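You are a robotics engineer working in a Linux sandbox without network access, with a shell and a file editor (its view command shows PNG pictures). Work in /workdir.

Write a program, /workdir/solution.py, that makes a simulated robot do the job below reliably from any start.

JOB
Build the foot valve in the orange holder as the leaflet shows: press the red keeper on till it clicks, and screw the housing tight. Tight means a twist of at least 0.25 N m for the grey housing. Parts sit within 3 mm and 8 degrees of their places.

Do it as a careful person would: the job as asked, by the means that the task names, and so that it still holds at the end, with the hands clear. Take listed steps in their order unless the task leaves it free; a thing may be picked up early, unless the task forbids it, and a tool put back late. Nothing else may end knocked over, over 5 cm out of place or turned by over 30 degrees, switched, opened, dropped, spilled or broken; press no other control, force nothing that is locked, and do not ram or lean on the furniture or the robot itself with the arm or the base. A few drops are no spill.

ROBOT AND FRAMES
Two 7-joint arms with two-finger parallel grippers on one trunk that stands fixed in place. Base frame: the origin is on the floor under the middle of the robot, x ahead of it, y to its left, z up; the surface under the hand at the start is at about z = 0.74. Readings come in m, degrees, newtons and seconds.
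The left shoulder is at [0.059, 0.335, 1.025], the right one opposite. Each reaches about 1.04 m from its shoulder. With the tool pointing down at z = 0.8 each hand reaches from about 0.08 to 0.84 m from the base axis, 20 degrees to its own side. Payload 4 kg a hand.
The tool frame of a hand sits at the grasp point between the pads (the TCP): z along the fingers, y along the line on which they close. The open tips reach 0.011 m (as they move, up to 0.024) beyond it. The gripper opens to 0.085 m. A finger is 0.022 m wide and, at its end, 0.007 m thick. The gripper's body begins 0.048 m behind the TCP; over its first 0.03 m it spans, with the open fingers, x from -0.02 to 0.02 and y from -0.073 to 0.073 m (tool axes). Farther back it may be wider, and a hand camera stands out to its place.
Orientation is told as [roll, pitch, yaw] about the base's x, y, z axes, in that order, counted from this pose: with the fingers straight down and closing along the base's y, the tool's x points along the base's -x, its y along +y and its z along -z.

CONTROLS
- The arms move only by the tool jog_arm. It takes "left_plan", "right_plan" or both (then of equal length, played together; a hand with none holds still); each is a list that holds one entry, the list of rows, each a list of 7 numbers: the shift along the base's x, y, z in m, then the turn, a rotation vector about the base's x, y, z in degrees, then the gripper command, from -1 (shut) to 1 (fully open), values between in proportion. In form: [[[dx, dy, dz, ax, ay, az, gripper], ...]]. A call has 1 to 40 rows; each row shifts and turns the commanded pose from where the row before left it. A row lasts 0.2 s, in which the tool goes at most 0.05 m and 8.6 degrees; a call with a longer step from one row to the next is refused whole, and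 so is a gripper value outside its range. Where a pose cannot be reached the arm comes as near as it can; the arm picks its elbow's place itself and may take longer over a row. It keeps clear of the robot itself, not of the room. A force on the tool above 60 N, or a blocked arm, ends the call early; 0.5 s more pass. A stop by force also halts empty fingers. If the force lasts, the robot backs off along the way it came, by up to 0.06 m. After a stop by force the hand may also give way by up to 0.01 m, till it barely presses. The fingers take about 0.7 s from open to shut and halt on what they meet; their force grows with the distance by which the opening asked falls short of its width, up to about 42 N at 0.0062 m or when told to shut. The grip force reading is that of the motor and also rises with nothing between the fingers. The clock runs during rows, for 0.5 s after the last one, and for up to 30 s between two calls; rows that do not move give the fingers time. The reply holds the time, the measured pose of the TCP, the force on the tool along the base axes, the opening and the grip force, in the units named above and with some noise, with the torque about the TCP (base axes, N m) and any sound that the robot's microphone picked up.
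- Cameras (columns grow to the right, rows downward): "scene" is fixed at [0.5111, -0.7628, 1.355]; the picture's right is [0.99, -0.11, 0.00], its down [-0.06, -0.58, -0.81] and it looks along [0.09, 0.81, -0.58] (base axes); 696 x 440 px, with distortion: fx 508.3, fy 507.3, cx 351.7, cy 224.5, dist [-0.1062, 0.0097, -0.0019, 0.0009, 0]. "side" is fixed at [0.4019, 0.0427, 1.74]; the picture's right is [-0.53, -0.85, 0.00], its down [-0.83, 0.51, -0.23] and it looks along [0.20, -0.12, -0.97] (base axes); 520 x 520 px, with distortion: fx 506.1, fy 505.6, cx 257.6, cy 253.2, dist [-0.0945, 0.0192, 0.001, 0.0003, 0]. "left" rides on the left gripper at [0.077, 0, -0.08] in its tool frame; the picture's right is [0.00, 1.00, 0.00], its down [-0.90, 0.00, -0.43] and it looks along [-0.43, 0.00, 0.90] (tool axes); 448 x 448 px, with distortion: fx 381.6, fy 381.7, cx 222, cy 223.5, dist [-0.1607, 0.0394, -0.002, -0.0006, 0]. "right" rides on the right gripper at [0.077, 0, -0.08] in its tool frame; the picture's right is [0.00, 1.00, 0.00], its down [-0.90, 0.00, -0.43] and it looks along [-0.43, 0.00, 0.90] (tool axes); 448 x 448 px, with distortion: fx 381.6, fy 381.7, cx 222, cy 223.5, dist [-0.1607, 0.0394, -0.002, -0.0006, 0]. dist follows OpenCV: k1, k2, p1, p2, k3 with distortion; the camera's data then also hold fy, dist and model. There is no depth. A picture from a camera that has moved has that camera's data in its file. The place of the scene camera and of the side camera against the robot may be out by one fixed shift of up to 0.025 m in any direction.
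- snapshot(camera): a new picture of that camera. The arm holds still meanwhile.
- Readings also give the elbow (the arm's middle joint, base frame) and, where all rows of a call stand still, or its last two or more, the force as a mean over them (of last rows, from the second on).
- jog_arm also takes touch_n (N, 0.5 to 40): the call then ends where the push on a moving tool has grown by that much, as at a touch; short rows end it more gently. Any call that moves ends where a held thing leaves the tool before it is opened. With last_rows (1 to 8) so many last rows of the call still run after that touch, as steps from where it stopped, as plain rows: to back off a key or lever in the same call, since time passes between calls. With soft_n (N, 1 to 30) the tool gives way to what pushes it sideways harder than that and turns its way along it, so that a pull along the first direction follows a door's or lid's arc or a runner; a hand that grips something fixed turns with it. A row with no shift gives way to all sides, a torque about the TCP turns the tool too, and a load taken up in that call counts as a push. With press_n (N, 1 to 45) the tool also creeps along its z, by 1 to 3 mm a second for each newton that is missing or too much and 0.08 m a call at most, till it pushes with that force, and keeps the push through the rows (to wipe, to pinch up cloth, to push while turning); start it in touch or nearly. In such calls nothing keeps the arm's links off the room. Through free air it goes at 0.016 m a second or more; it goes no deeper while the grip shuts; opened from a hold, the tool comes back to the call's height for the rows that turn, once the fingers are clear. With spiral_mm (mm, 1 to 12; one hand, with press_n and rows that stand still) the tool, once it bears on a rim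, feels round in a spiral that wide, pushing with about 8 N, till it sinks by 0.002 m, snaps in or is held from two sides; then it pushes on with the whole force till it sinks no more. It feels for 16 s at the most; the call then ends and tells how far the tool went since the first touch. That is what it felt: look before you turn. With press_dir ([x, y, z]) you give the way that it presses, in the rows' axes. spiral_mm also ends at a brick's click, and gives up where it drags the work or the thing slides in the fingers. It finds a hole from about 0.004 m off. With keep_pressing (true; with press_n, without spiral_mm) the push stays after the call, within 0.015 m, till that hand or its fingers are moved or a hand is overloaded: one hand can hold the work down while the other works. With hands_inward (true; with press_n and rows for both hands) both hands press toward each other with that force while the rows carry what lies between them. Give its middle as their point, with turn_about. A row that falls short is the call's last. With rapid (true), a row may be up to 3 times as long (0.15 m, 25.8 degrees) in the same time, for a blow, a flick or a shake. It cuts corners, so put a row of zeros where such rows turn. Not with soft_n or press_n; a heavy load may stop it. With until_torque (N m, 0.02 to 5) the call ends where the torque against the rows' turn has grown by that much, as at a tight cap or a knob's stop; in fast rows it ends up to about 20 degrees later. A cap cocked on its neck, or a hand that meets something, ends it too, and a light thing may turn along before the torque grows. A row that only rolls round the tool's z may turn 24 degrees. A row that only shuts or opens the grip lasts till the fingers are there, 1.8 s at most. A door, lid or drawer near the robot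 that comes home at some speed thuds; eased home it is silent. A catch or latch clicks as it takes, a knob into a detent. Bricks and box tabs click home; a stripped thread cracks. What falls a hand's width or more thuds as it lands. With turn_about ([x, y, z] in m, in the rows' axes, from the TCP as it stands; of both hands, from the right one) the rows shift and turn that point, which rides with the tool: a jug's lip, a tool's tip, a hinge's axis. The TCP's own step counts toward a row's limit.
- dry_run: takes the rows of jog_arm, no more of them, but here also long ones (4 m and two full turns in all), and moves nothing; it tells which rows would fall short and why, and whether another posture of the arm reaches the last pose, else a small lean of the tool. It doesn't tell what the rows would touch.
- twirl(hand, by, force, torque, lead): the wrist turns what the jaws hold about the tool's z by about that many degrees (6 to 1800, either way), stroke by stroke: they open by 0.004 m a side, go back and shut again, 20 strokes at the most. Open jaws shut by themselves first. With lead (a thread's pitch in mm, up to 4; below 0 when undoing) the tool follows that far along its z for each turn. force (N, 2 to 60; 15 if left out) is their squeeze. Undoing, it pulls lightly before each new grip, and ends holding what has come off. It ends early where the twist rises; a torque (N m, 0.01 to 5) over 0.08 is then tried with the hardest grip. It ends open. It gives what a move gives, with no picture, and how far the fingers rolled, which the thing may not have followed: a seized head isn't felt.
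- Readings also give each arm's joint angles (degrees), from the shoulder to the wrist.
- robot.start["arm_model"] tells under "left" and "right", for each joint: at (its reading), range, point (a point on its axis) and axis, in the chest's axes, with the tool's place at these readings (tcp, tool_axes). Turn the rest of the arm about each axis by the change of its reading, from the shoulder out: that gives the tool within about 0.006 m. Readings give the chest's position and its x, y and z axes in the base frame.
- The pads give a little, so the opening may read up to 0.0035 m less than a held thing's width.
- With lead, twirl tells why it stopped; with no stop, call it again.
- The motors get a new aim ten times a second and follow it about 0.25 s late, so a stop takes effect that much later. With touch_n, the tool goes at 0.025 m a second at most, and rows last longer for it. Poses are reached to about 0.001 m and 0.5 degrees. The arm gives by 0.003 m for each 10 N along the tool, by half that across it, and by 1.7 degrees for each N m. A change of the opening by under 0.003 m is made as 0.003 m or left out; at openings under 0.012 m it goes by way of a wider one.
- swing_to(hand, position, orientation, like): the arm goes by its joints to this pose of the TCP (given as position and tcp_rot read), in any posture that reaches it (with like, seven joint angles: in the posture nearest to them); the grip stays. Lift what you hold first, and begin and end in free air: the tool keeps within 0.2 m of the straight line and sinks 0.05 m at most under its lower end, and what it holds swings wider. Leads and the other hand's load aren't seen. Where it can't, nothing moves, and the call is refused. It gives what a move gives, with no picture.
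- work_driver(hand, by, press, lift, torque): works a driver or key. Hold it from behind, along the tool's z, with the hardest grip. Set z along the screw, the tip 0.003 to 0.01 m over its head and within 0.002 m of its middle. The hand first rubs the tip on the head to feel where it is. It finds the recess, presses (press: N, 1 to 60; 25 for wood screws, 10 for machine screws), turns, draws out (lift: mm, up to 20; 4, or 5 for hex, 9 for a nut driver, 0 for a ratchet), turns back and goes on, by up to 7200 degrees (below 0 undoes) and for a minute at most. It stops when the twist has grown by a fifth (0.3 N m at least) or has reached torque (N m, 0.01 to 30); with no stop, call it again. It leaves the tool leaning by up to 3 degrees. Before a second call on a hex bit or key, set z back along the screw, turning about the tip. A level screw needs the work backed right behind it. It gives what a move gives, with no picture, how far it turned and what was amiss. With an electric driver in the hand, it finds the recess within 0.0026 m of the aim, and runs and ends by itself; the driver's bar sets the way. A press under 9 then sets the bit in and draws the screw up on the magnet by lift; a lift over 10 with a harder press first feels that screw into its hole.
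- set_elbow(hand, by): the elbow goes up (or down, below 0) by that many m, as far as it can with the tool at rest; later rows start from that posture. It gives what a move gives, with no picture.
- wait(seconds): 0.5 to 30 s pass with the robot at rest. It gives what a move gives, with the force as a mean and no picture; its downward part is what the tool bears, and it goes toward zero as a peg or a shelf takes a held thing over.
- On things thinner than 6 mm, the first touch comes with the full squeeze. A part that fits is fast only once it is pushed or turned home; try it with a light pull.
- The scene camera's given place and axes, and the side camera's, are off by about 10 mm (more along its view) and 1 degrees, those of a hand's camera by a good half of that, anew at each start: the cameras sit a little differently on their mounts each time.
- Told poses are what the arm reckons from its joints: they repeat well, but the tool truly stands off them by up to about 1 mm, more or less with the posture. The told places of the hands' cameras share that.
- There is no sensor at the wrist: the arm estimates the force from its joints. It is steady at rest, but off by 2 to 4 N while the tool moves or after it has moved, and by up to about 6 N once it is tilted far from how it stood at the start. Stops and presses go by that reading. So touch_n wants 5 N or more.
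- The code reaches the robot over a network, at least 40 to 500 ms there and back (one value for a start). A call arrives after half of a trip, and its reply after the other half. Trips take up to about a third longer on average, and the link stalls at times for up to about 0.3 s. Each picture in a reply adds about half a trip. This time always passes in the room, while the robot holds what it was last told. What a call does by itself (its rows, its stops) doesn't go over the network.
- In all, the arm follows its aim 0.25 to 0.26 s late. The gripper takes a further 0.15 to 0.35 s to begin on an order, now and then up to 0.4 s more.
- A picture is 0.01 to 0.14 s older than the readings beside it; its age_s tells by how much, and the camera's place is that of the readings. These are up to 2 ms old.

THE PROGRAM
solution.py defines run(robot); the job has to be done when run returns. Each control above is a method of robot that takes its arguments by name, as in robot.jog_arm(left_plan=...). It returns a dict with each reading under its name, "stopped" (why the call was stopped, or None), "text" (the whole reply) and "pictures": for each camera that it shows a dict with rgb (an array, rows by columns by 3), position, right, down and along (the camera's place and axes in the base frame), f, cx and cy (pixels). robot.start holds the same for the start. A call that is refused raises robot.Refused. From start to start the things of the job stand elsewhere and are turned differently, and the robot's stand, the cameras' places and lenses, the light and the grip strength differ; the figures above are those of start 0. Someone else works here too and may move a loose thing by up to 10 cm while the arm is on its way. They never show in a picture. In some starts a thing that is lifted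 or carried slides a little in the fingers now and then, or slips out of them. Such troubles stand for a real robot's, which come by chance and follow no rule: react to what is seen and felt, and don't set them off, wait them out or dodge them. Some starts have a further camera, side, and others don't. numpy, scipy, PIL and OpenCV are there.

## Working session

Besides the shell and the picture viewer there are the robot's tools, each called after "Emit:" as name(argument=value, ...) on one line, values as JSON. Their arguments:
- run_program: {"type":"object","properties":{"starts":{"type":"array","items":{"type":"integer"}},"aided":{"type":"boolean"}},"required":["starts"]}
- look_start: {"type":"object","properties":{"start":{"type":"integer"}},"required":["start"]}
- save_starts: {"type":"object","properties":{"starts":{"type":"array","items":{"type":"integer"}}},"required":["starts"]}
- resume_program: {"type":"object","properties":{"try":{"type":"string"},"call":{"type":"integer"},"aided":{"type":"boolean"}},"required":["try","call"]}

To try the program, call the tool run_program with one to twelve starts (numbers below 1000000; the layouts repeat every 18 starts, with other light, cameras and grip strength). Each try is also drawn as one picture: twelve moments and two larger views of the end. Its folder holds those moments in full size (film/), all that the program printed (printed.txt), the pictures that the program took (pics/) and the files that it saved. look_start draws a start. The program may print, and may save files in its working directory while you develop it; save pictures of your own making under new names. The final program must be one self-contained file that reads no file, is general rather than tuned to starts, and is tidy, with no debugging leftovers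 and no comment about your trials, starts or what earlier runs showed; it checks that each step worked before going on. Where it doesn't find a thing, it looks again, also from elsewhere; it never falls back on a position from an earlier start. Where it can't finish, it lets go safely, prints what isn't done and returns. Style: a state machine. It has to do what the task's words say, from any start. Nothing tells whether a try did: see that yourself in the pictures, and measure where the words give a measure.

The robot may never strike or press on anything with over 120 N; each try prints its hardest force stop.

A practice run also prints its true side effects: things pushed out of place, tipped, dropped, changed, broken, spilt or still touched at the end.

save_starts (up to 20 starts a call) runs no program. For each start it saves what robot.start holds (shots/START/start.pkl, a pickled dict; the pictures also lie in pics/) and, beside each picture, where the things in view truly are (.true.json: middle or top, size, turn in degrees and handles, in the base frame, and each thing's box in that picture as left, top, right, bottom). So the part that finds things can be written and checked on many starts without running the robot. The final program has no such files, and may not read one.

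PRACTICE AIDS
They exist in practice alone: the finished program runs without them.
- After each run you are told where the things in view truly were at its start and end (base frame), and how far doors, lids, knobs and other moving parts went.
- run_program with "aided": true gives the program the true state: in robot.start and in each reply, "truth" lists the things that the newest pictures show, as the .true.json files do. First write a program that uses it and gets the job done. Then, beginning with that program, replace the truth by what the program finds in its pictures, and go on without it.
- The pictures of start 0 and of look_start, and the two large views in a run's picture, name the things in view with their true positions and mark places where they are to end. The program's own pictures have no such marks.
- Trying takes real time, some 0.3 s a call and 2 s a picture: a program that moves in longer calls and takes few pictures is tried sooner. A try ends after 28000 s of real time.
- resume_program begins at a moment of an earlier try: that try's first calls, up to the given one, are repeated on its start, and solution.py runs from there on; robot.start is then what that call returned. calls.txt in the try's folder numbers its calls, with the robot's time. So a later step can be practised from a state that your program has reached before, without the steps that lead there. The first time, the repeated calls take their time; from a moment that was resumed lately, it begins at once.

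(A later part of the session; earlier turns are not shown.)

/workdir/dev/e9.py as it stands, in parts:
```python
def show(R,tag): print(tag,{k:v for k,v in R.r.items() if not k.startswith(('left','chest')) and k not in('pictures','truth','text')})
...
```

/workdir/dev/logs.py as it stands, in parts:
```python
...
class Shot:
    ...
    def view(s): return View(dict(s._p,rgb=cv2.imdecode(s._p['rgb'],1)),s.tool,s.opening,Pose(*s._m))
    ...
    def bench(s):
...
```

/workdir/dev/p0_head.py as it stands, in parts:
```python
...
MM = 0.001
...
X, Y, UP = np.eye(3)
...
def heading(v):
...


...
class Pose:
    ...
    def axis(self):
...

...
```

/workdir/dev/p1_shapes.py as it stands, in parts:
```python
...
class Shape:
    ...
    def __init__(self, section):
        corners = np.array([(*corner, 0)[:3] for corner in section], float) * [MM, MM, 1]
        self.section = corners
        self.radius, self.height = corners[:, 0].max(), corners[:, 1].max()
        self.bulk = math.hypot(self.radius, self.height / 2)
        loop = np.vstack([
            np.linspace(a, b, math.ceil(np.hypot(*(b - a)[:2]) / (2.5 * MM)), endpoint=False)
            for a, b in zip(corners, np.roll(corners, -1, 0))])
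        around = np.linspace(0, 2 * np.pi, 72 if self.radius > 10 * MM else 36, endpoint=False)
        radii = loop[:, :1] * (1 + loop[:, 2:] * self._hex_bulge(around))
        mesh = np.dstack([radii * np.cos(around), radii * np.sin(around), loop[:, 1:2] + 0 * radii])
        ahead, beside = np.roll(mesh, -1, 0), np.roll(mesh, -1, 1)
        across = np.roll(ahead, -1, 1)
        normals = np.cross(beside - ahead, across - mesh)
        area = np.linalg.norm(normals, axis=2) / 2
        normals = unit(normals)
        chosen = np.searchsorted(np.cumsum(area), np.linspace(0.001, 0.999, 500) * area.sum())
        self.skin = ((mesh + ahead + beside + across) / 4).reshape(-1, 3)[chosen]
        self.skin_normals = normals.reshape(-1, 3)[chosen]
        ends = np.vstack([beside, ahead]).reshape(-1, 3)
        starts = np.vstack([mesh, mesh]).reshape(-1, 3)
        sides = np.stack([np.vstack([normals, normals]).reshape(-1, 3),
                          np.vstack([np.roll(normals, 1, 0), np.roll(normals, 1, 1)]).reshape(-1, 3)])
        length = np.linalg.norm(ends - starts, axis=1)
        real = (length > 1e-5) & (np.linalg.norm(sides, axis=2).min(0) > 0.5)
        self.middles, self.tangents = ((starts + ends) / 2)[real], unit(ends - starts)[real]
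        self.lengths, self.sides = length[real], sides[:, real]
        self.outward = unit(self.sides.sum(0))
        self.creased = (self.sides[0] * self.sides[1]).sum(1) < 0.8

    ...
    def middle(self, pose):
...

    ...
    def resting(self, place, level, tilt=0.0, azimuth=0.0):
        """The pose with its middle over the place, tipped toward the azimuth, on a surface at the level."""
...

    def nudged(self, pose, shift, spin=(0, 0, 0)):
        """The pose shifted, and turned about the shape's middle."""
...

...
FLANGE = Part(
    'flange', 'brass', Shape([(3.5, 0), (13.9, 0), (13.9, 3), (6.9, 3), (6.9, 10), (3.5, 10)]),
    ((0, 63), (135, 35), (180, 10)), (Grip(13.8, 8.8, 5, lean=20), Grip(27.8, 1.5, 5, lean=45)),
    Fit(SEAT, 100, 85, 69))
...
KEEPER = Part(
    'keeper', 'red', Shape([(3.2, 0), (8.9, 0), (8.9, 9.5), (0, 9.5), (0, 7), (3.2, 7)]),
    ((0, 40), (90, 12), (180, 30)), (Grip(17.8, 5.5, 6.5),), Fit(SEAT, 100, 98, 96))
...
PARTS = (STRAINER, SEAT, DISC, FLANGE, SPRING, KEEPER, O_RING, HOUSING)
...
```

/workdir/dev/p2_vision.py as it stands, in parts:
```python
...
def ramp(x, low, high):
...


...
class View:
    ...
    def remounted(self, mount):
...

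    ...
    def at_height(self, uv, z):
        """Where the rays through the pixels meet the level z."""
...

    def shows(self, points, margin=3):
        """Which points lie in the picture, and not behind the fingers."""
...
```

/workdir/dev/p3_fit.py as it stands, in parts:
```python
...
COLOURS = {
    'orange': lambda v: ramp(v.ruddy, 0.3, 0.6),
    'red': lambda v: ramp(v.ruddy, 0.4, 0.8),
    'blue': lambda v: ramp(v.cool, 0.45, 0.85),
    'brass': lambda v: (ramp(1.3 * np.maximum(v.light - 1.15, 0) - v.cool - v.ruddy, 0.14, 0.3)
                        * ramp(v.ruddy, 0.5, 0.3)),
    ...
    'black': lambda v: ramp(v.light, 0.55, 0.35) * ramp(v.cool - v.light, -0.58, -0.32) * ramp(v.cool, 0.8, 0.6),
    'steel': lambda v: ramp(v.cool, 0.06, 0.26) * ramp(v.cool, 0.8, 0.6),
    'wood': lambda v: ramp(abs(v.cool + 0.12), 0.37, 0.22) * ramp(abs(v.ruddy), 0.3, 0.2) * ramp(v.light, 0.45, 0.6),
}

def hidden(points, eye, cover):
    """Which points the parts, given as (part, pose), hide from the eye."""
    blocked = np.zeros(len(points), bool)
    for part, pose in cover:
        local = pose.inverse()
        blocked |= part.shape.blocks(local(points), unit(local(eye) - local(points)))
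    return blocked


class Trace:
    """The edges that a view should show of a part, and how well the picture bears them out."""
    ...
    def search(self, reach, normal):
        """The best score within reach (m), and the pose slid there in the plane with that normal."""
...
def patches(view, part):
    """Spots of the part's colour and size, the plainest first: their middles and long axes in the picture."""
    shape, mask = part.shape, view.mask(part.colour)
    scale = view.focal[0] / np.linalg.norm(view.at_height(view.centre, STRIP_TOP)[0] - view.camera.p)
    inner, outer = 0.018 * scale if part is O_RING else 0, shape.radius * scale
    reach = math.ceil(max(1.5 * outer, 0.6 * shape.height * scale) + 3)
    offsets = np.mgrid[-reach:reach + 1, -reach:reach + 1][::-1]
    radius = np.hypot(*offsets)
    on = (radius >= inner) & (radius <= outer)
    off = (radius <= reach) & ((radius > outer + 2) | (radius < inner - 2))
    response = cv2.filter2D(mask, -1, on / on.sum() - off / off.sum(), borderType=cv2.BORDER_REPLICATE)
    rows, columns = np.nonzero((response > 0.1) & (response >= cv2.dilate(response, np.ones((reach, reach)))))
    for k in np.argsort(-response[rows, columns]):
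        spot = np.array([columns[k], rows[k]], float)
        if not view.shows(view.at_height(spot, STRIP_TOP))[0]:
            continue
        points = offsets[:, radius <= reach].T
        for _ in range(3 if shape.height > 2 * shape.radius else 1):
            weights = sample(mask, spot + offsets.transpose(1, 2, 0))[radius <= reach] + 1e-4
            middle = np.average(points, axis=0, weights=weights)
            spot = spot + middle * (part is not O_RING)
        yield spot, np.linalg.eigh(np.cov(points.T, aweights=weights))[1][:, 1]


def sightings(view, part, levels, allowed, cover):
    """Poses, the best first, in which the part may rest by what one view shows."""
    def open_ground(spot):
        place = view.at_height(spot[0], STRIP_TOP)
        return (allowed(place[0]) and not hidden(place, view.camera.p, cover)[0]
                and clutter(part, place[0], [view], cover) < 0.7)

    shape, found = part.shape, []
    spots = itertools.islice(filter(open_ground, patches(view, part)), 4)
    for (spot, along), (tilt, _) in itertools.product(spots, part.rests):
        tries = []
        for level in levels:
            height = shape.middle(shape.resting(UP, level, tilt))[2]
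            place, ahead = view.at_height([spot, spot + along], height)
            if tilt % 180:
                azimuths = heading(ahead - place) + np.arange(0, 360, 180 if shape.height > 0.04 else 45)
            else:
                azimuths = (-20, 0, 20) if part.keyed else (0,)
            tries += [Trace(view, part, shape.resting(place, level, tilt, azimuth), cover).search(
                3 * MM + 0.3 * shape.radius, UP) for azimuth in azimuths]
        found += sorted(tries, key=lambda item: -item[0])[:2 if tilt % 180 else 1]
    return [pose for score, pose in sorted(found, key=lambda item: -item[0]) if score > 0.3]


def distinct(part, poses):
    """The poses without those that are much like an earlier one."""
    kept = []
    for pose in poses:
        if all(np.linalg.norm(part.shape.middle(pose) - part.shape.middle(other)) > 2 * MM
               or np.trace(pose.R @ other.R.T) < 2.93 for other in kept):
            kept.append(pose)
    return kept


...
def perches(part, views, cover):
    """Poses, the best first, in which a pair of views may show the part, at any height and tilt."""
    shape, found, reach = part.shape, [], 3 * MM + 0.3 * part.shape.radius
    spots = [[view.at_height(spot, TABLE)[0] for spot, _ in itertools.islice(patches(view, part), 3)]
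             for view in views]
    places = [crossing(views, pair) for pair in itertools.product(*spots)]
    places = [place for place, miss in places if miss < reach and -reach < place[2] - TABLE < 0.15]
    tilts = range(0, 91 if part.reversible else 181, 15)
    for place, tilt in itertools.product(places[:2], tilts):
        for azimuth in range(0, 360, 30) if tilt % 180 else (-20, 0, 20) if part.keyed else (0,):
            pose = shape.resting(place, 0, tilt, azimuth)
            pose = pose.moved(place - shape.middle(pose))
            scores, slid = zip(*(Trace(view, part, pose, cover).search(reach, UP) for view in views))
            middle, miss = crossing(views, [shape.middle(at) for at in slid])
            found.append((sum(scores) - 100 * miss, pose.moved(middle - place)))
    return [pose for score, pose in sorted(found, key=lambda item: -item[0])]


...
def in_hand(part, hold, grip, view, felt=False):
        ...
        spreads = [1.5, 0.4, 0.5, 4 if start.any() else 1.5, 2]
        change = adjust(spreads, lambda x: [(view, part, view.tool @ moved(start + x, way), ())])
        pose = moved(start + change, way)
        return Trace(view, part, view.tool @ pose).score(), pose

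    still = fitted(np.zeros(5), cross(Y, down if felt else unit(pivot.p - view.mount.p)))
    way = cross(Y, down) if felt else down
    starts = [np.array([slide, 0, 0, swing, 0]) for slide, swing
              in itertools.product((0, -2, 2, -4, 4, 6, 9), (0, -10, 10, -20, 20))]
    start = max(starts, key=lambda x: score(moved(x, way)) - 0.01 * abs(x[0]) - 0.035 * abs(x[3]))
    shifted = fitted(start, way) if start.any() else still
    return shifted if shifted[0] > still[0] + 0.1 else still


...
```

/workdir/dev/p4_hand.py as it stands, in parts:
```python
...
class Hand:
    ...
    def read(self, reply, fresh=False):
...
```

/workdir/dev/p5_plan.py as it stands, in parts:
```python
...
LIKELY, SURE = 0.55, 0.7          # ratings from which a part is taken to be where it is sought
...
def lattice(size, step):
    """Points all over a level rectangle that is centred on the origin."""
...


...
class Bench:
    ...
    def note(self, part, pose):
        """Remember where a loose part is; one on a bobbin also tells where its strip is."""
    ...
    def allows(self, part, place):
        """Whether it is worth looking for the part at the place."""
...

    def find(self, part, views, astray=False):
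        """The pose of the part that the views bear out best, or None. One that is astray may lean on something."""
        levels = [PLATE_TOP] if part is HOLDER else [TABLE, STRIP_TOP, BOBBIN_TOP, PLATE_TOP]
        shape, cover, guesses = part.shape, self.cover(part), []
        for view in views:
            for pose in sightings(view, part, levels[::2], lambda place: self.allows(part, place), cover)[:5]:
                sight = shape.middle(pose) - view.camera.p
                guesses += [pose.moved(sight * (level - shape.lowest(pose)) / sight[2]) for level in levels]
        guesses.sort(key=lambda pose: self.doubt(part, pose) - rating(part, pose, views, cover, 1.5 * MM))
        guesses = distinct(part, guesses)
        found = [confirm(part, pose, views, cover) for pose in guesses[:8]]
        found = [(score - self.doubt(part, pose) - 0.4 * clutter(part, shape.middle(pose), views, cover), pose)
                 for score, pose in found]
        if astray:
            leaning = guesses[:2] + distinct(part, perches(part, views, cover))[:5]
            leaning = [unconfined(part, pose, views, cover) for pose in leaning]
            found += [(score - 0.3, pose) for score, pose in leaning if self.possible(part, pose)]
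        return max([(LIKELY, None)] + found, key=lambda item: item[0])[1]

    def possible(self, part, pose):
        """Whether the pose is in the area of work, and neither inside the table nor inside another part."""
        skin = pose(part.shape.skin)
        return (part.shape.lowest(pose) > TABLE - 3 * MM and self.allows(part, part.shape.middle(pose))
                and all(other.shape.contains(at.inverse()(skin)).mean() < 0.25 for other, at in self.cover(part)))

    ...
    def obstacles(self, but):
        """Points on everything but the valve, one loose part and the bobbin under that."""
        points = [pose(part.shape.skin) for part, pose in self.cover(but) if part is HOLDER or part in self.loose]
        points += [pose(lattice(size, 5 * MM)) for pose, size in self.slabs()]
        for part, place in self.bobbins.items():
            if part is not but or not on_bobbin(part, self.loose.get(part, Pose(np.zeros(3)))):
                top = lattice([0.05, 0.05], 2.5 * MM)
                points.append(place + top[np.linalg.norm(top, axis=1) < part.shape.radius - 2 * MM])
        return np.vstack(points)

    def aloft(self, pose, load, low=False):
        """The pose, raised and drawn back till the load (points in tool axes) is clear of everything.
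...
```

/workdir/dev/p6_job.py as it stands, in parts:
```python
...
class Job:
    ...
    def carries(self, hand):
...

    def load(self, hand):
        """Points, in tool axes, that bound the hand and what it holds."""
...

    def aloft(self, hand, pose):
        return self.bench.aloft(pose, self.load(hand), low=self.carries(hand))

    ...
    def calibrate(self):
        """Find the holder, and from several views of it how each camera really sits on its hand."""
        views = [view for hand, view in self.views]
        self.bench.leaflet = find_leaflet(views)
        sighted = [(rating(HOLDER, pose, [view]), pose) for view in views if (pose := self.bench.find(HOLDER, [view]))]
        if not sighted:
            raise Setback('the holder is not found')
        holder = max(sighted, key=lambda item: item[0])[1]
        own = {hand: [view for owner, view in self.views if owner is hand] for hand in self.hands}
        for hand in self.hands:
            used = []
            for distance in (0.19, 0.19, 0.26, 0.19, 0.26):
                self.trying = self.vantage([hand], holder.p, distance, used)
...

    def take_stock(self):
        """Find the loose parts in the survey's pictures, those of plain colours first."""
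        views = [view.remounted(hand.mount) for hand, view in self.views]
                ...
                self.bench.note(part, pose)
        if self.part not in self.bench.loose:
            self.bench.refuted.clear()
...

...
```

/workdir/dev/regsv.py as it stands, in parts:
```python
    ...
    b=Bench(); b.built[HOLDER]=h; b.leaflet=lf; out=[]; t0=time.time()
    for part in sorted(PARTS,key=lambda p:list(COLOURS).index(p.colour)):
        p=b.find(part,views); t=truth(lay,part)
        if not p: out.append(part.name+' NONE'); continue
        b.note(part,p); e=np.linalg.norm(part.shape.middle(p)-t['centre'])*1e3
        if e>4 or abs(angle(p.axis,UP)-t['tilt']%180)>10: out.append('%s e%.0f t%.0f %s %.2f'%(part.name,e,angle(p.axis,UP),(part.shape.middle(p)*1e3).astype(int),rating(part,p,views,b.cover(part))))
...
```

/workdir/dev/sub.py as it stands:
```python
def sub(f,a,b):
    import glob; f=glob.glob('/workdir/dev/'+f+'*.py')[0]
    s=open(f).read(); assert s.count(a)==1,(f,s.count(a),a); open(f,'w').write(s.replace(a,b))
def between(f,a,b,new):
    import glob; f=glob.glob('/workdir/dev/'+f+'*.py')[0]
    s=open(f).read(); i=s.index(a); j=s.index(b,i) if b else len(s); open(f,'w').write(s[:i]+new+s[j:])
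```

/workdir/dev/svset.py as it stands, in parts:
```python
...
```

```bash
cd /workdir && cat > /tmp/e.py <<'E'
exec(open('dev/sub.py').read())
sub('p3',"""    'steel': lambda v: ramp(v.cool, 0.06, 0.26) * ramp(v.cool, 0.8, 0.6),
""","""    'steel': lambda v: ramp(v.cool, 0.8, 0.6) * np.maximum(
        ramp(v.cool, 0.06, 0.26),
        ramp(v.cool, 0, 0.08) * ramp(v.cool - cv2.GaussianBlur(v.cool, (0, 0), 10), 0.03, 0.16)),
""")
sub('p3',"""    return [pose for score, pose in sorted(found, key=lambda item: -item[0]) if score > 0.3]
""","""    found = [item for item in sorted(found, key=lambda item: -item[0])[:5] if item[0] > 0.3]
    for k, (score, pose) in enumerate(found):
        if shape.height > 0.04 and abs(pose.axis[2]) < 0.5:
            swung = [Trace(view, part, shape.nudged(pose, 0, UP * yaw), cover).search(5 * MM, UP) for yaw in (-16, 16)]
            found[k] = max(swung + [(score, pose)], key=lambda item: item[0])
    return [pose for score, pose in found]
""")
sub('p3','"""Poses, the best first, in which the part may rest by what one view shows."""','"""The likeliest poses in which the part may rest by what one view shows."""')
sub('p5',"lambda place: self.allows(part, place), cover)[:5]:","lambda place: self.allows(part, place), cover):")
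sub('p5',"def find(self, part, views, astray=False):","def find(self, part, views, astray=False, least=LIKELY):")
sub('p5',"return max([(LIKELY, None)] + found,","return max([(least, None)] + found,")
sub('p5',"""    def possible(self""",'''    def find_all(self, parts, views):
        """Note the parts that the views show. Those that are plain to see come first: they rule out look-alikes."""
        missing = sorted(parts, key=lambda part: list(COLOURS).index(part.colour))
        for least in (SURE + 0.1, LIKELY):
            for part in list(missing):
                if pose := self.find(part, views, least=least):
                    self.note(part, pose)
                    missing.remove(part)

    def possible(self''')
between('p6','''        """Find the loose parts in the survey's''',"        if self.part not in self.bench.loose:",'''        """Find the loose parts in the survey's pictures."""
        self.bench.find_all(self.todo, [view.remounted(hand.mount) for hand, view in self.views])
''')
sub('p6',"        return self.bench.aloft(pose, self.load(hand), low=self.carries(hand))","""        low = self.carries(hand) and all(part in self.bench.loose for part in self.todo[1:])
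        return self.bench.aloft(pose, self.load(hand), low)""")
sub('p5',"""        return np.vstack(points)

    def aloft""","""        if (FLANGE, KEEPER) in self.strips:
            points.append(self.strips[FLANGE, KEEPER](lattice([0.01, 0.01], 2.5 * MM) + 14 * MM * UP))
        return np.vstack(points)

    def aloft""")
sub('p3',"itertools.product((0, -2, 2, -4, 4, 6, 9), (0, -10, 10, -20, 20))]","itertools.product((0, -2, 2, -4, 4, 6, 9), (0, -12, 12, -24, 24, -36, 36, -48, 48))]")
sub('p3',"- 0.035 * abs(x[3]))","- 0.35 * (x[3] != 0))")
s=open('dev/regsv.py').read()
s=s.replace("    for part in sorted(PARTS,key=lambda p:list(COLOURS).index(p.colour)):\n        p=b.find(part,views); t=","    b.find_all(PARTS,views)\n    for part in PARTS:\n        p=b.loose.get(part); t=").replace("b.note(part,p); e=","e=")
open('dev/regsv.py','w').write(s)
E
python /tmp/e.py; (python dev/regsv.py 031 > /tmp/r1.txt 2>&1 &  python dev/regsv.py 030 028 029 > /tmp/r2.txt 2>&1; wait); cat /tmp/r1.txt /tmp/r2.txt
```

```text
031_start209 32s ['housing e446 t0 [493 306 790] 0.83']
031_start210 21s []
031_start211 22s []
031_start212 18s []
031_start213 23s []
031_start214 22s ['keeper e4 t0 [ 664 -214  763] 1.02']
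031_start215 18s []
031_start216 22s []
031_start217 19s []
031_start218 26s []
031_start221 27s []
031_start222 22s []
028_start0 19s []
028_start1 20s []
028_start6 21s []
028_start8 22s []
029_start10 19s []
029_start11 25s []
029_start12 22s []
029_start7 23s []
029_start8 24s []
029_start9 20s []
030_start201 27s []
030_start202 20s []
030_start205 23s []
030_start206 21s []
030_start207 18s ['seat e8 t0 [741  99 771] 1.50', 'keeper e4 t0 [ 678 -157  763] 1.21']
030_start208 20s []
```

```bash
cd /workdir && (python dev/regsv.py 1 2 3 4 5 6 7 8 9 > /tmp/r1.txt 2>&1 & python dev/reghand.py '029*,031*' > /tmp/r2.txt 2>&1; wait); cat /tmp/r1.txt; grep -v "tilt err -\?[0-3]\..* \[" /tmp/r2.txt | cut -c1-120
```

```text
18 22s []
19 22s []
20 22s []
21 26s []
22 17s []
23 19s []
24 19s []
25 19s []
26 17s []
28 16s []
30 20s []
31 24s []
32 20s ['seat e8 t0 [749 108 771] 1.45', 'spring e4 t90 [761  52 746] 0.66', 'keeper e10 t0 [562 -84 754] 1.09']
33 22s []
34 19s []
029_start10 110 spring/INSERT w 12 0.75 tilt err -5.7 (was -5.8) [1.23 0.63 2.08] F
029_start10 135 o-ring/PICK w 49.6 0.15 tilt err 11.9 (was 11.9) [-0.4   1.65 87.32] 
029_start12 154 o-ring/PICK w 49.6 0.35 tilt err -5.1 (was -4.5) [-0.08  2.1  -0.66] 
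029_start9 35 strainer/INSERT w 40.6 1.67 tilt err -4.9 (was -4.7) [-1.66 -0.68  0.31] F
029_start9 36 strainer/INSERT w 40.6 1.68 tilt err -4.8 (was -4.9) [-1.73 -0.14 -0.14] F
029_start9 37 strainer/INSERT w 40.6 1.60 tilt err -4.3 (was -5.9) [-2.15 -1.26 -0.05] F
029_start9 38 strainer/INSERT w 40.6 1.61 tilt err -6.5 (was -6.8) [-2.24 -1.66 -0.39] F
031_start212 39 disc/INSERT w 32 1.40 tilt err 6.4 (was -39.8) [-2.88  0.47 -2.68] F
031_start212 40 disc/INSERT w 32 1.24 tilt err 13.8 (was -36.8) [-3.91 -0.03 -3.91] F
031_start212 41 disc/INSERT w 32 1.34 tilt err 6.9 (was -36.8) [-3.47  0.56 -3.61] F
031_start214 71 spring/INSERT w 12 0.81 tilt err 5.6 (was 0.1) [-0.37  0.91 -2.4 ] 
031_start221 49 spring/PICK w 12 1.39 tilt err 5.8 (was 0.0) [-0.05 -0.27 -1.34] 
031_start221 50 spring/INSERT w 12 1.19 tilt err -5.7 (was -5.8) [ 0.04  0.14 -1.28] 
strainer 58 rms tilt,xy,z [1.58 1.13 0.55]
seat 37 rms tilt,xy,z [0.38 0.83 0.52]
disc 45 rms tilt,xy,z [3.33 1.5  1.56]
flange 34 rms tilt,xy,z [0.59 0.9  0.54]
spring 38 rms tilt,xy,z [1.94 0.86 1.62]
keeper 42 rms tilt,xy,z [0.6  0.98 0.5 ]
o-ring 38 rms tilt,xy,z [ 2.31  1.44 15.  ]
housing 69 rms tilt,xy,z [0.43 1.04 0.62]
```

```bash
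cd /workdir && cat > /tmp/e.py <<'E'
exec(open('dev/sub.py').read())
between('p3',"    shape, found = part.shape, []\n    spots = itertools.islice","def distinct",'''    def tried(spot, along, tilt, yaw, level):
        height = shape.middle(shape.resting(UP, level, tilt))[2]
        place, ahead = view.at_height([spot, spot + along], height)
        pose = shape.resting(place, level, tilt, yaw + heading(ahead - place) * bool(tilt % 180))
        return Trace(view, part, pose, cover).search(3 * MM + 0.3 * shape.radius, UP)

    shape, found = part.shape, []
    spots = itertools.islice(filter(open_ground, patches(view, part)), 4)
    for spot, (tilt, _) in itertools.product(spots, part.rests):
        yaws = range(0, 360, 180 if shape.long else 45) if tilt % 180 else (-20, 0, 20) if part.keyed else (0,)
        tries = [best_of(tried(*spot, tilt, yaw, level) for level in levels) for yaw in yaws]
        found += ranked(tries)[:2 if tilt % 180 else 1]
    poses = [pose for score, pose in ranked(found)[:5] if score > 0.3]
    return [best_of(Trace(view, part, shape.nudged(pose, 0, UP * yaw), cover).search(5 * MM, UP)
                    for yaw in (0, -16, 16))[1] if shape.long and abs(pose.axis[2]) < 0.5 else pose for pose in poses]


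''')
sub('p3',"def hidden(points",'''def ranked(items):
    """The tuples by their first entry, a score, the highest first."""
    return sorted(items, key=lambda item: -item[0])


def best_of(items):
    return ranked(items)[0]


def hidden(points''')
sub('p3',"range(3 if shape.height > 2 * shape.radius else 1)","range(3 if shape.height > 2 * shape.radius else 1)")
sub('p3',"    return [pose for score, pose in sorted(found, key=lambda item: -item[0])]","    return [pose for score, pose in ranked(found)]")
sub('p1',"        self.bulk = math.hypot(self.radius, self.height / 2)\n","        self.bulk, self.long = math.hypot(self.radius, self.height / 2), self.height > 0.04\n")
sub('p5',"return max([(least, None)] + found, key=lambda item: item[0])[1]","return best_of([(least, None)] + found)[1]")
sub('p6',"holder = max(sighted, key=lambda item: item[0])[1]","holder = best_of(sighted)[1]")
E
python /tmp/e.py; (python dev/regsv.py 031 > /tmp/r1.txt 2>&1 &  python dev/regsv.py 030 028 32 > /tmp/r2.txt 2>&1; wait); cat /tmp/r1.txt /tmp/r2.txt; cat dev/regress.py
```

```text
031_start209 25s []
031_start210 20s []
031_start211 22s []
031_start212 17s []
031_start213 23s []
031_start214 23s ['keeper e4 t0 [ 664 -214  763] 1.02']
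031_start215 18s []
031_start216 21s []
031_start217 19s []
031_start218 23s []
031_start221 23s []
031_start222 19s []
32 19s ['seat e8 t0 [749 108 771] 1.45', 'spring e4 t90 [761  52 746] 0.66', 'keeper e10 t0 [562 -84 754] 1.09']
028_start0 18s []
028_start1 18s []
028_start6 20s []
028_start8 22s []
030_start201 25s []
030_start202 20s []
030_start205 24s []
030_start206 22s []
030_start207 19s ['seat e8 t0 [741  99 771] 1.50', 'keeper e4 t0 [ 678 -157  763] 1.21']
030_start208 19s []
exec(open('/workdir/dev/logs.py').read())
import time
only=sys.argv[2].split(',') if len(sys.argv)>2 else None; R={}; t0=time.time()
for r in runs(sys.argv[1]):
    S=shots(r); seen=set()
    for i,s in enumerate(S[:-1]):
        if s.state=='LOCATE' and S[i-1].state=='LOCATE' and S[i+1].state=='PICK' and s.true() and (not only or s.part.name in only):
            t=s.true(); key=(s.part.name,tuple(np.round(t['centre'],2)))
            if key in seen: continue
            seen.add(key); b=s.bench(); V=[S[i-1].view,s.view]; p=b.find(s.part,V,astray='astray' in sys.argv)
            if not p: print(r,i,s.part.name,'NONE',t['tilt']); continue
            e=(s.part.shape.middle(p)-t['centre'])*1e3; tl=angle(p.axis,UP); tt=t['tilt']
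            if s.part.reversible: tl,tt=min(tl,180-tl),min(tt,180-tt)
            sc=rating(s.part,p,V,b.cover(s.part)); R.setdefault(s.part.name,[]).append((sc,clutter(s.part,s.part.shape.middle(p),V,b.cover(s.part)),np.abs(e).max()))
            if np.abs(e).max()>1.8 or abs(tl-tt)>4: print(r,i,s.part.name,'%.2f'%sc,e,'tilt %.0f/%s'%(tl,tt))
for n,L in R.items(): L=np.array(L); print(n,len(L),'min rating %.2f max clutter %.2f mean err %.2f'%(L[:,0].min(),L[:,1].max(),L[:,2].mean()))
print(time.time()-t0)
```

```bash
cd /workdir && (python dev/regress.py '03[01]*' > /tmp/r1.txt 2>&1 &  python dev/regress.py '029*' strainer,seat,disc,flange,spring,keeper,o-ring,housing astray > /tmp/r2.txt 2>&1; wait); cat /tmp/r1.txt /tmp/r2.txt
```

```text
030_start206 19 strainer 1.57 [ 0.48  2.73 -0.25] tilt 0/0
031_start210 73 housing 1.20 [ 0.7  -1.99  0.35] tilt 0/0
031_start221 61 o-ring 1.34 [ 0.95  1.81 -0.1 ] tilt 0/0
strainer 21 min rating 1.54 max clutter 0.16 mean err 0.75
seat 25 min rating 1.09 max clutter 0.18 mean err 0.57
disc 19 min rating 1.34 max clutter 0.09 mean err 0.64
flange 18 min rating 1.42 max clutter 0.12 mean err 0.55
spring 18 min rating 0.65 max clutter 0.04 mean err 0.70
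keeper 20 min rating 1.22 max clutter 0.06 mean err 0.69
o-ring 18 min rating 1.23 max clutter 0.14 mean err 0.72
housing 38 min rating 0.88 max clutter 0.16 mean err 0.85
187.74336290359497
029_start10 56 flange 1.37 [ 1.4  -0.97 -5.  ] tilt 0/21
029_start10 74 spring 1.02 [ 0.87  1.89 -0.  ] tilt 90/90
029_start7 66 strainer 1.80 [-0.38  0.64 -1.8 ] tilt 82/82
strainer 14 min rating 1.46 max clutter 0.33 mean err 0.67
seat 9 min rating 1.22 max clutter 0.02 mean err 0.80
disc 6 min rating 1.42 max clutter 0.07 mean err 0.49
flange 6 min rating 1.37 max clutter 0.08 mean err 1.34
spring 9 min rating 0.69 max clutter 0.02 mean err 0.81
keeper 9 min rating 1.38 max clutter 0.09 mean err 0.83
o-ring 9 min rating 1.15 max clutter 0.36 mean err 0.95
housing 13 min rating 1.03 max clutter 0.23 mean err 0.77
395.85819602012634
```

```bash
cd /workdir; ls; ls dev; wc -l dev/p*; cat dev/mk.sh; cat dev/cfg.py; cat dev/hooks.py
```

```text
dev
pics
runs
shots
solution.py
start0
base.py
calib.pkl
cfg.py
chain.py
data.py
e1.py
e2.py
e3.py
e4.py
e5.py
e6.py
e7.py
e8.py
e9.py
exp_arm.py
g1.py
geo0.py
geo1.py
geo2.py
geo3.py
geo4.py
geo5.py
geofit.py
holders.json
holders.py
hooks.py
known.pkl
layouts.py
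lib.py
logs.py
mc.py
mk.sh
mont.py
old1
p0_head.py
p1_shapes.py
p2_vision.py
p3_fit.py
p4_hand.py
p5_plan.py
p6_job.py
reghand.py
regress.py
regsv.py
showlog.py
solution_dev_031.py
sub.py
sum.py
svset.py
   88 dev/p0_head.py
  163 dev/p1_shapes.py
   96 dev/p2_vision.py
  375 dev/p3_fit.py
  209 dev/p4_hand.py
  304 dev/p5_plan.py
  452 dev/p6_job.py
 1687 total
#!/bin/sh
cd /workdir; if [ "$1" = final ]; then cat dev/p[0-9]*.py > solution.py; else cat dev/p[0-9]*.py dev/hooks.py dev/cfg.py > solution.py; fi; python -c "import solution" && rm -rf __pycache__
DROPS0={}; SEED=0


# ======================= dev hooks
import pickle, time, traceback, builtins, random
np.set_printoptions(precision=1,suppress=True,linewidth=200)
LOG=[]; CUR={'job':None,'calls':0,'t':0,'truth':{},'file':None,'drop':None,'rng':None}
def say(*a): builtins.print(*a,file=CUR['file'],flush=True)
def print(*a):
    say('##',*a)
    if not a[0].startswith('Setback'): builtins.print(a[0][:70])
def _tag():
    j=CUR['job']; return (j.part.name if j.todo else '-')+'/'+j.state.name
class Spy:
    def __init__(s,r): s.r=r; s.start=r.start; s.Refused=r.Refused
    def raw(s,n,**k):
        r=getattr(s.r,n)(**k); CUR['calls']+=1; CUR['t']=r.get('time',CUR['t']); CUR['last']=r
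        if n=='snapshot': CUR['pic']=r['pictures'][k['camera']]; CUR['truth']={t['name']:t for t in r.get('truth',[])}
        if r.get('heard'): say('    heard',r['heard'])
        if r.get('stopped') and 'as much as was asked' not in r['stopped']: say('    stop:',r['stopped'][:200],'@',np.array(r['left_position'])*1e3 if 'left_plan' in k or k.get('hand')=='left' else np.array(r['right_position'])*1e3)
        if n=='dry_run' and 'fall short' in r['text']: say('    dry:',r['text'][:260].replace('\n',' '))
        if n=='twirl': say('    twirl',r.get('fingers rolled'),r[k['hand']+'_position'],r[k['hand']+'_grip_width'])
        if n=='swing_to': say('    swing')
        return r
    def __getattr__(s,n):
        def call(**k):
            j=CUR['job']
            if n=='jog_arm' and j.grasp and CUR['drop'] is not None and j.grasp.hand.name+'_plan' in k and 'touch_n' not in k:
                key=j.grasp.hand.name+'_plan'; rows=k[key][0]
                if CUR['drop']<len(rows):
                    g=rows[0][6]; wide=min(1,2*(j.grasp.hand.opening+0.014)/OPEN-1)
                    s.raw(n,**{key:[(rows[:CUR['drop']]+[r[:6]+[wide] for r in (rows[CUR['drop']:]+[STILL]*4)[:4]])[:40]]})
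                    r=dict(s.raw(n,**{key:[[STILL+[wide]]*3]})); CUR['drop']=None
                    say('    FORCED DROP at',np.array(r[key[:-5]+'_position'])*1e3); r['stopped']='forced: left the tool'; return r
                CUR['drop']-=len(rows)
            return s.raw(n,**k)
        return call
def _true(part):
    for n,t in CUR['truth'].items():
        if n.endswith(part.name): return t
def _err(part,pose):
    t=_true(part)
    return '' if not t else 'true %s %s'%(np.array(t['centre'])*1e3,t['tilt']) if pose is None else 'err %s tilt %.0f/%s'%((part.shape.middle(pose)-t['centre'])*1e3,angle(pose.axis,UP),t['tilt'])
_look=Hand.look
def look(h):
    v=_look(h); j=CUR['job']; p=dict(CUR['pic']); p['rgb']=cv2.imencode('.png',np.ascontiguousarray(p['rgb']))[1]
    LOG.append((_tag(),h.name,p,(h.tool.p,h.tool.R),h.opening,(h.mount.p,h.mount.R),CUR['truth'],
      {k:{a.name:(b.p,b.R) for a,b in d.items()} for k,d in(('built',j.bench.built),('loose',j.bench.loose))},j.grasp and (j.grasp.hold.p,j.grasp.hold.R,j.grasp.grip[:]),
      dict(leaflet=j.bench.leaflet and (j.bench.leaflet.p,j.bench.leaflet.R),strips={k[0].name:(v.p,v.R) for k,v in j.bench.strips.items()},bobbins={k.name:v for k,v in j.bench.bobbins.items()})))
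    return v
Hand.look=look
_sink=Hand.sink
def sink(h,depth,**k):
    z=h.aim.p.copy(); r=_sink(h,depth,**k); j=CUR['job']
    say('    sink',r,'went %.1f of %.1f'%((z[2]-h.tool.p[2])*1e3,depth*1e3),'side',(h.tool.p-z)[:2]*1e3,'bottom %.1f'%((h.tool@j.grasp.hold).p[2]*1e3-750) if j.grasp else '','F',h.force); return r
Hand.sink=sink
_follow=Hand.follow
def follow(h,poses,*a,**k):
    try: return _follow(h,poses,*a,**k)
    except Slipped: raise
    except Setback:
        say('    HELD',(h.tool.p-poses[-1].p)*1e3,rotvec(h.tool.R@poses[-1].R.T),'at',h.tool.p*1e3,h.angles(h.tool),'F',h.force,CUR['last'].get(h.name+'_joint angles'),CUR['last']['text'][:150].replace('\n',' ')); raise
Hand.follow=follow
_inh=in_hand
def in_hand(part,hold,grip,view,felt=False):
    s,h=_inh(part,hold,grip,view,felt); g=UP*grip.height*MM
    say('    in-hand #%d %.2f'%(len(LOG)-1,s),(h(g)-hold(g))*1e3,rotvec(h.R@hold.R.T),_err(part,view.tool@h)); return s,h
_find=Bench.find
def find(b,part,views,**k):
    p=_find(b,part,views,**k)
    if part is not HOLDER: say('    find #%d'%(len(LOG)-1),part.name,p and ('%.2f'%rating(part,p,views,b.cover(part)),np.round(part.shape.middle(p)*1e3).tolist(),round(angle(p.axis,UP))),_err(part,p) if len(views)==2 else '')
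    return p
Bench.find=find
_refine=refine
def refine(part,pose,views,cover=(),**k):
    p=_refine(part,pose,views,cover,**k)
    if 'place' in k:
        z=CUR['job'].bench.built[HOLDER]; say('    refine #%d'%(len(LOG)-1),part.name,'%.2f'%rating(part,p,views,cover),'moved',(part.shape.middle(p)-part.shape.middle(pose))*1e3,'at',(p.p-z.p)*1e3,'tilt %.1f'%angle(p.axis,UP),_err(part,p))
    return p
_pick=Planner.pick
def pick(P):
    g=_pick(P)
    if g: say('    plan',g.hand.name,'w',g.grip.width,'' if g.grip in P.part.grips else 'makeshift','open %.0f'%(g.opening*1e3),g.hand.angles(g.tool(P.bench.loose[P.part])),'phi %.0f'%g.lean)
    return g
Planner.pick=pick
_close=Job.close_on
def close_on(j,g):
    c=CUR['calls']
    try: _close(j,g)
    finally: say('    closed %.1f force %.1f calls %d'%(g.hand.opening*1e3,g.hand.squeeze,CUR['calls']-c))
    name=j.part.name; CUR['drop']=None
    if DROPS.get(name,0)>0 and CUR['rng'].random()<DROPS[name]: CUR['drop']=CUR['rng'].randint(4,32); DROPS[name]-=0.7
Job.close_on=close_on
def _wrap(name):
    f=getattr(Job,name)
    def g(j):
        say('%s call %d t %.0f cpu %.0f'%(_tag(),CUR['calls'],CUR['t'],time.process_time()))
        r=f(j)
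        if name=='calibrate': say('    holder',j.bench.built[HOLDER].p*1e3,*[np.r_[(h.mount.p-CAMERA_MOUNT.p)*1e3,rotvec(h.mount.R@CAMERA_MOUNT.R.T)] for h in j.hands])
        return r
    setattr(Job,name,g)
for _s in State:
    if _s is not State.END: _wrap(_s.name.lower())
def run(robot):
    global DROPS
    DROPS=dict(DROPS0); LOG.clear(); CUR.update(file=open('trace.txt','w'),calls=0,drop=None,rng=random.Random(int(np.asarray(robot.start['pictures']['left']['rgb']).sum())+SEED))
    j=CUR['job']=Job(Spy(robot))
    try: j.run()
    except Exception: builtins.print('CRASH'); say('CRASH',traceback.format_exc())
    finally: pickle.dump(LOG,open('log.pkl','wb')); CUR['file'].close()
```

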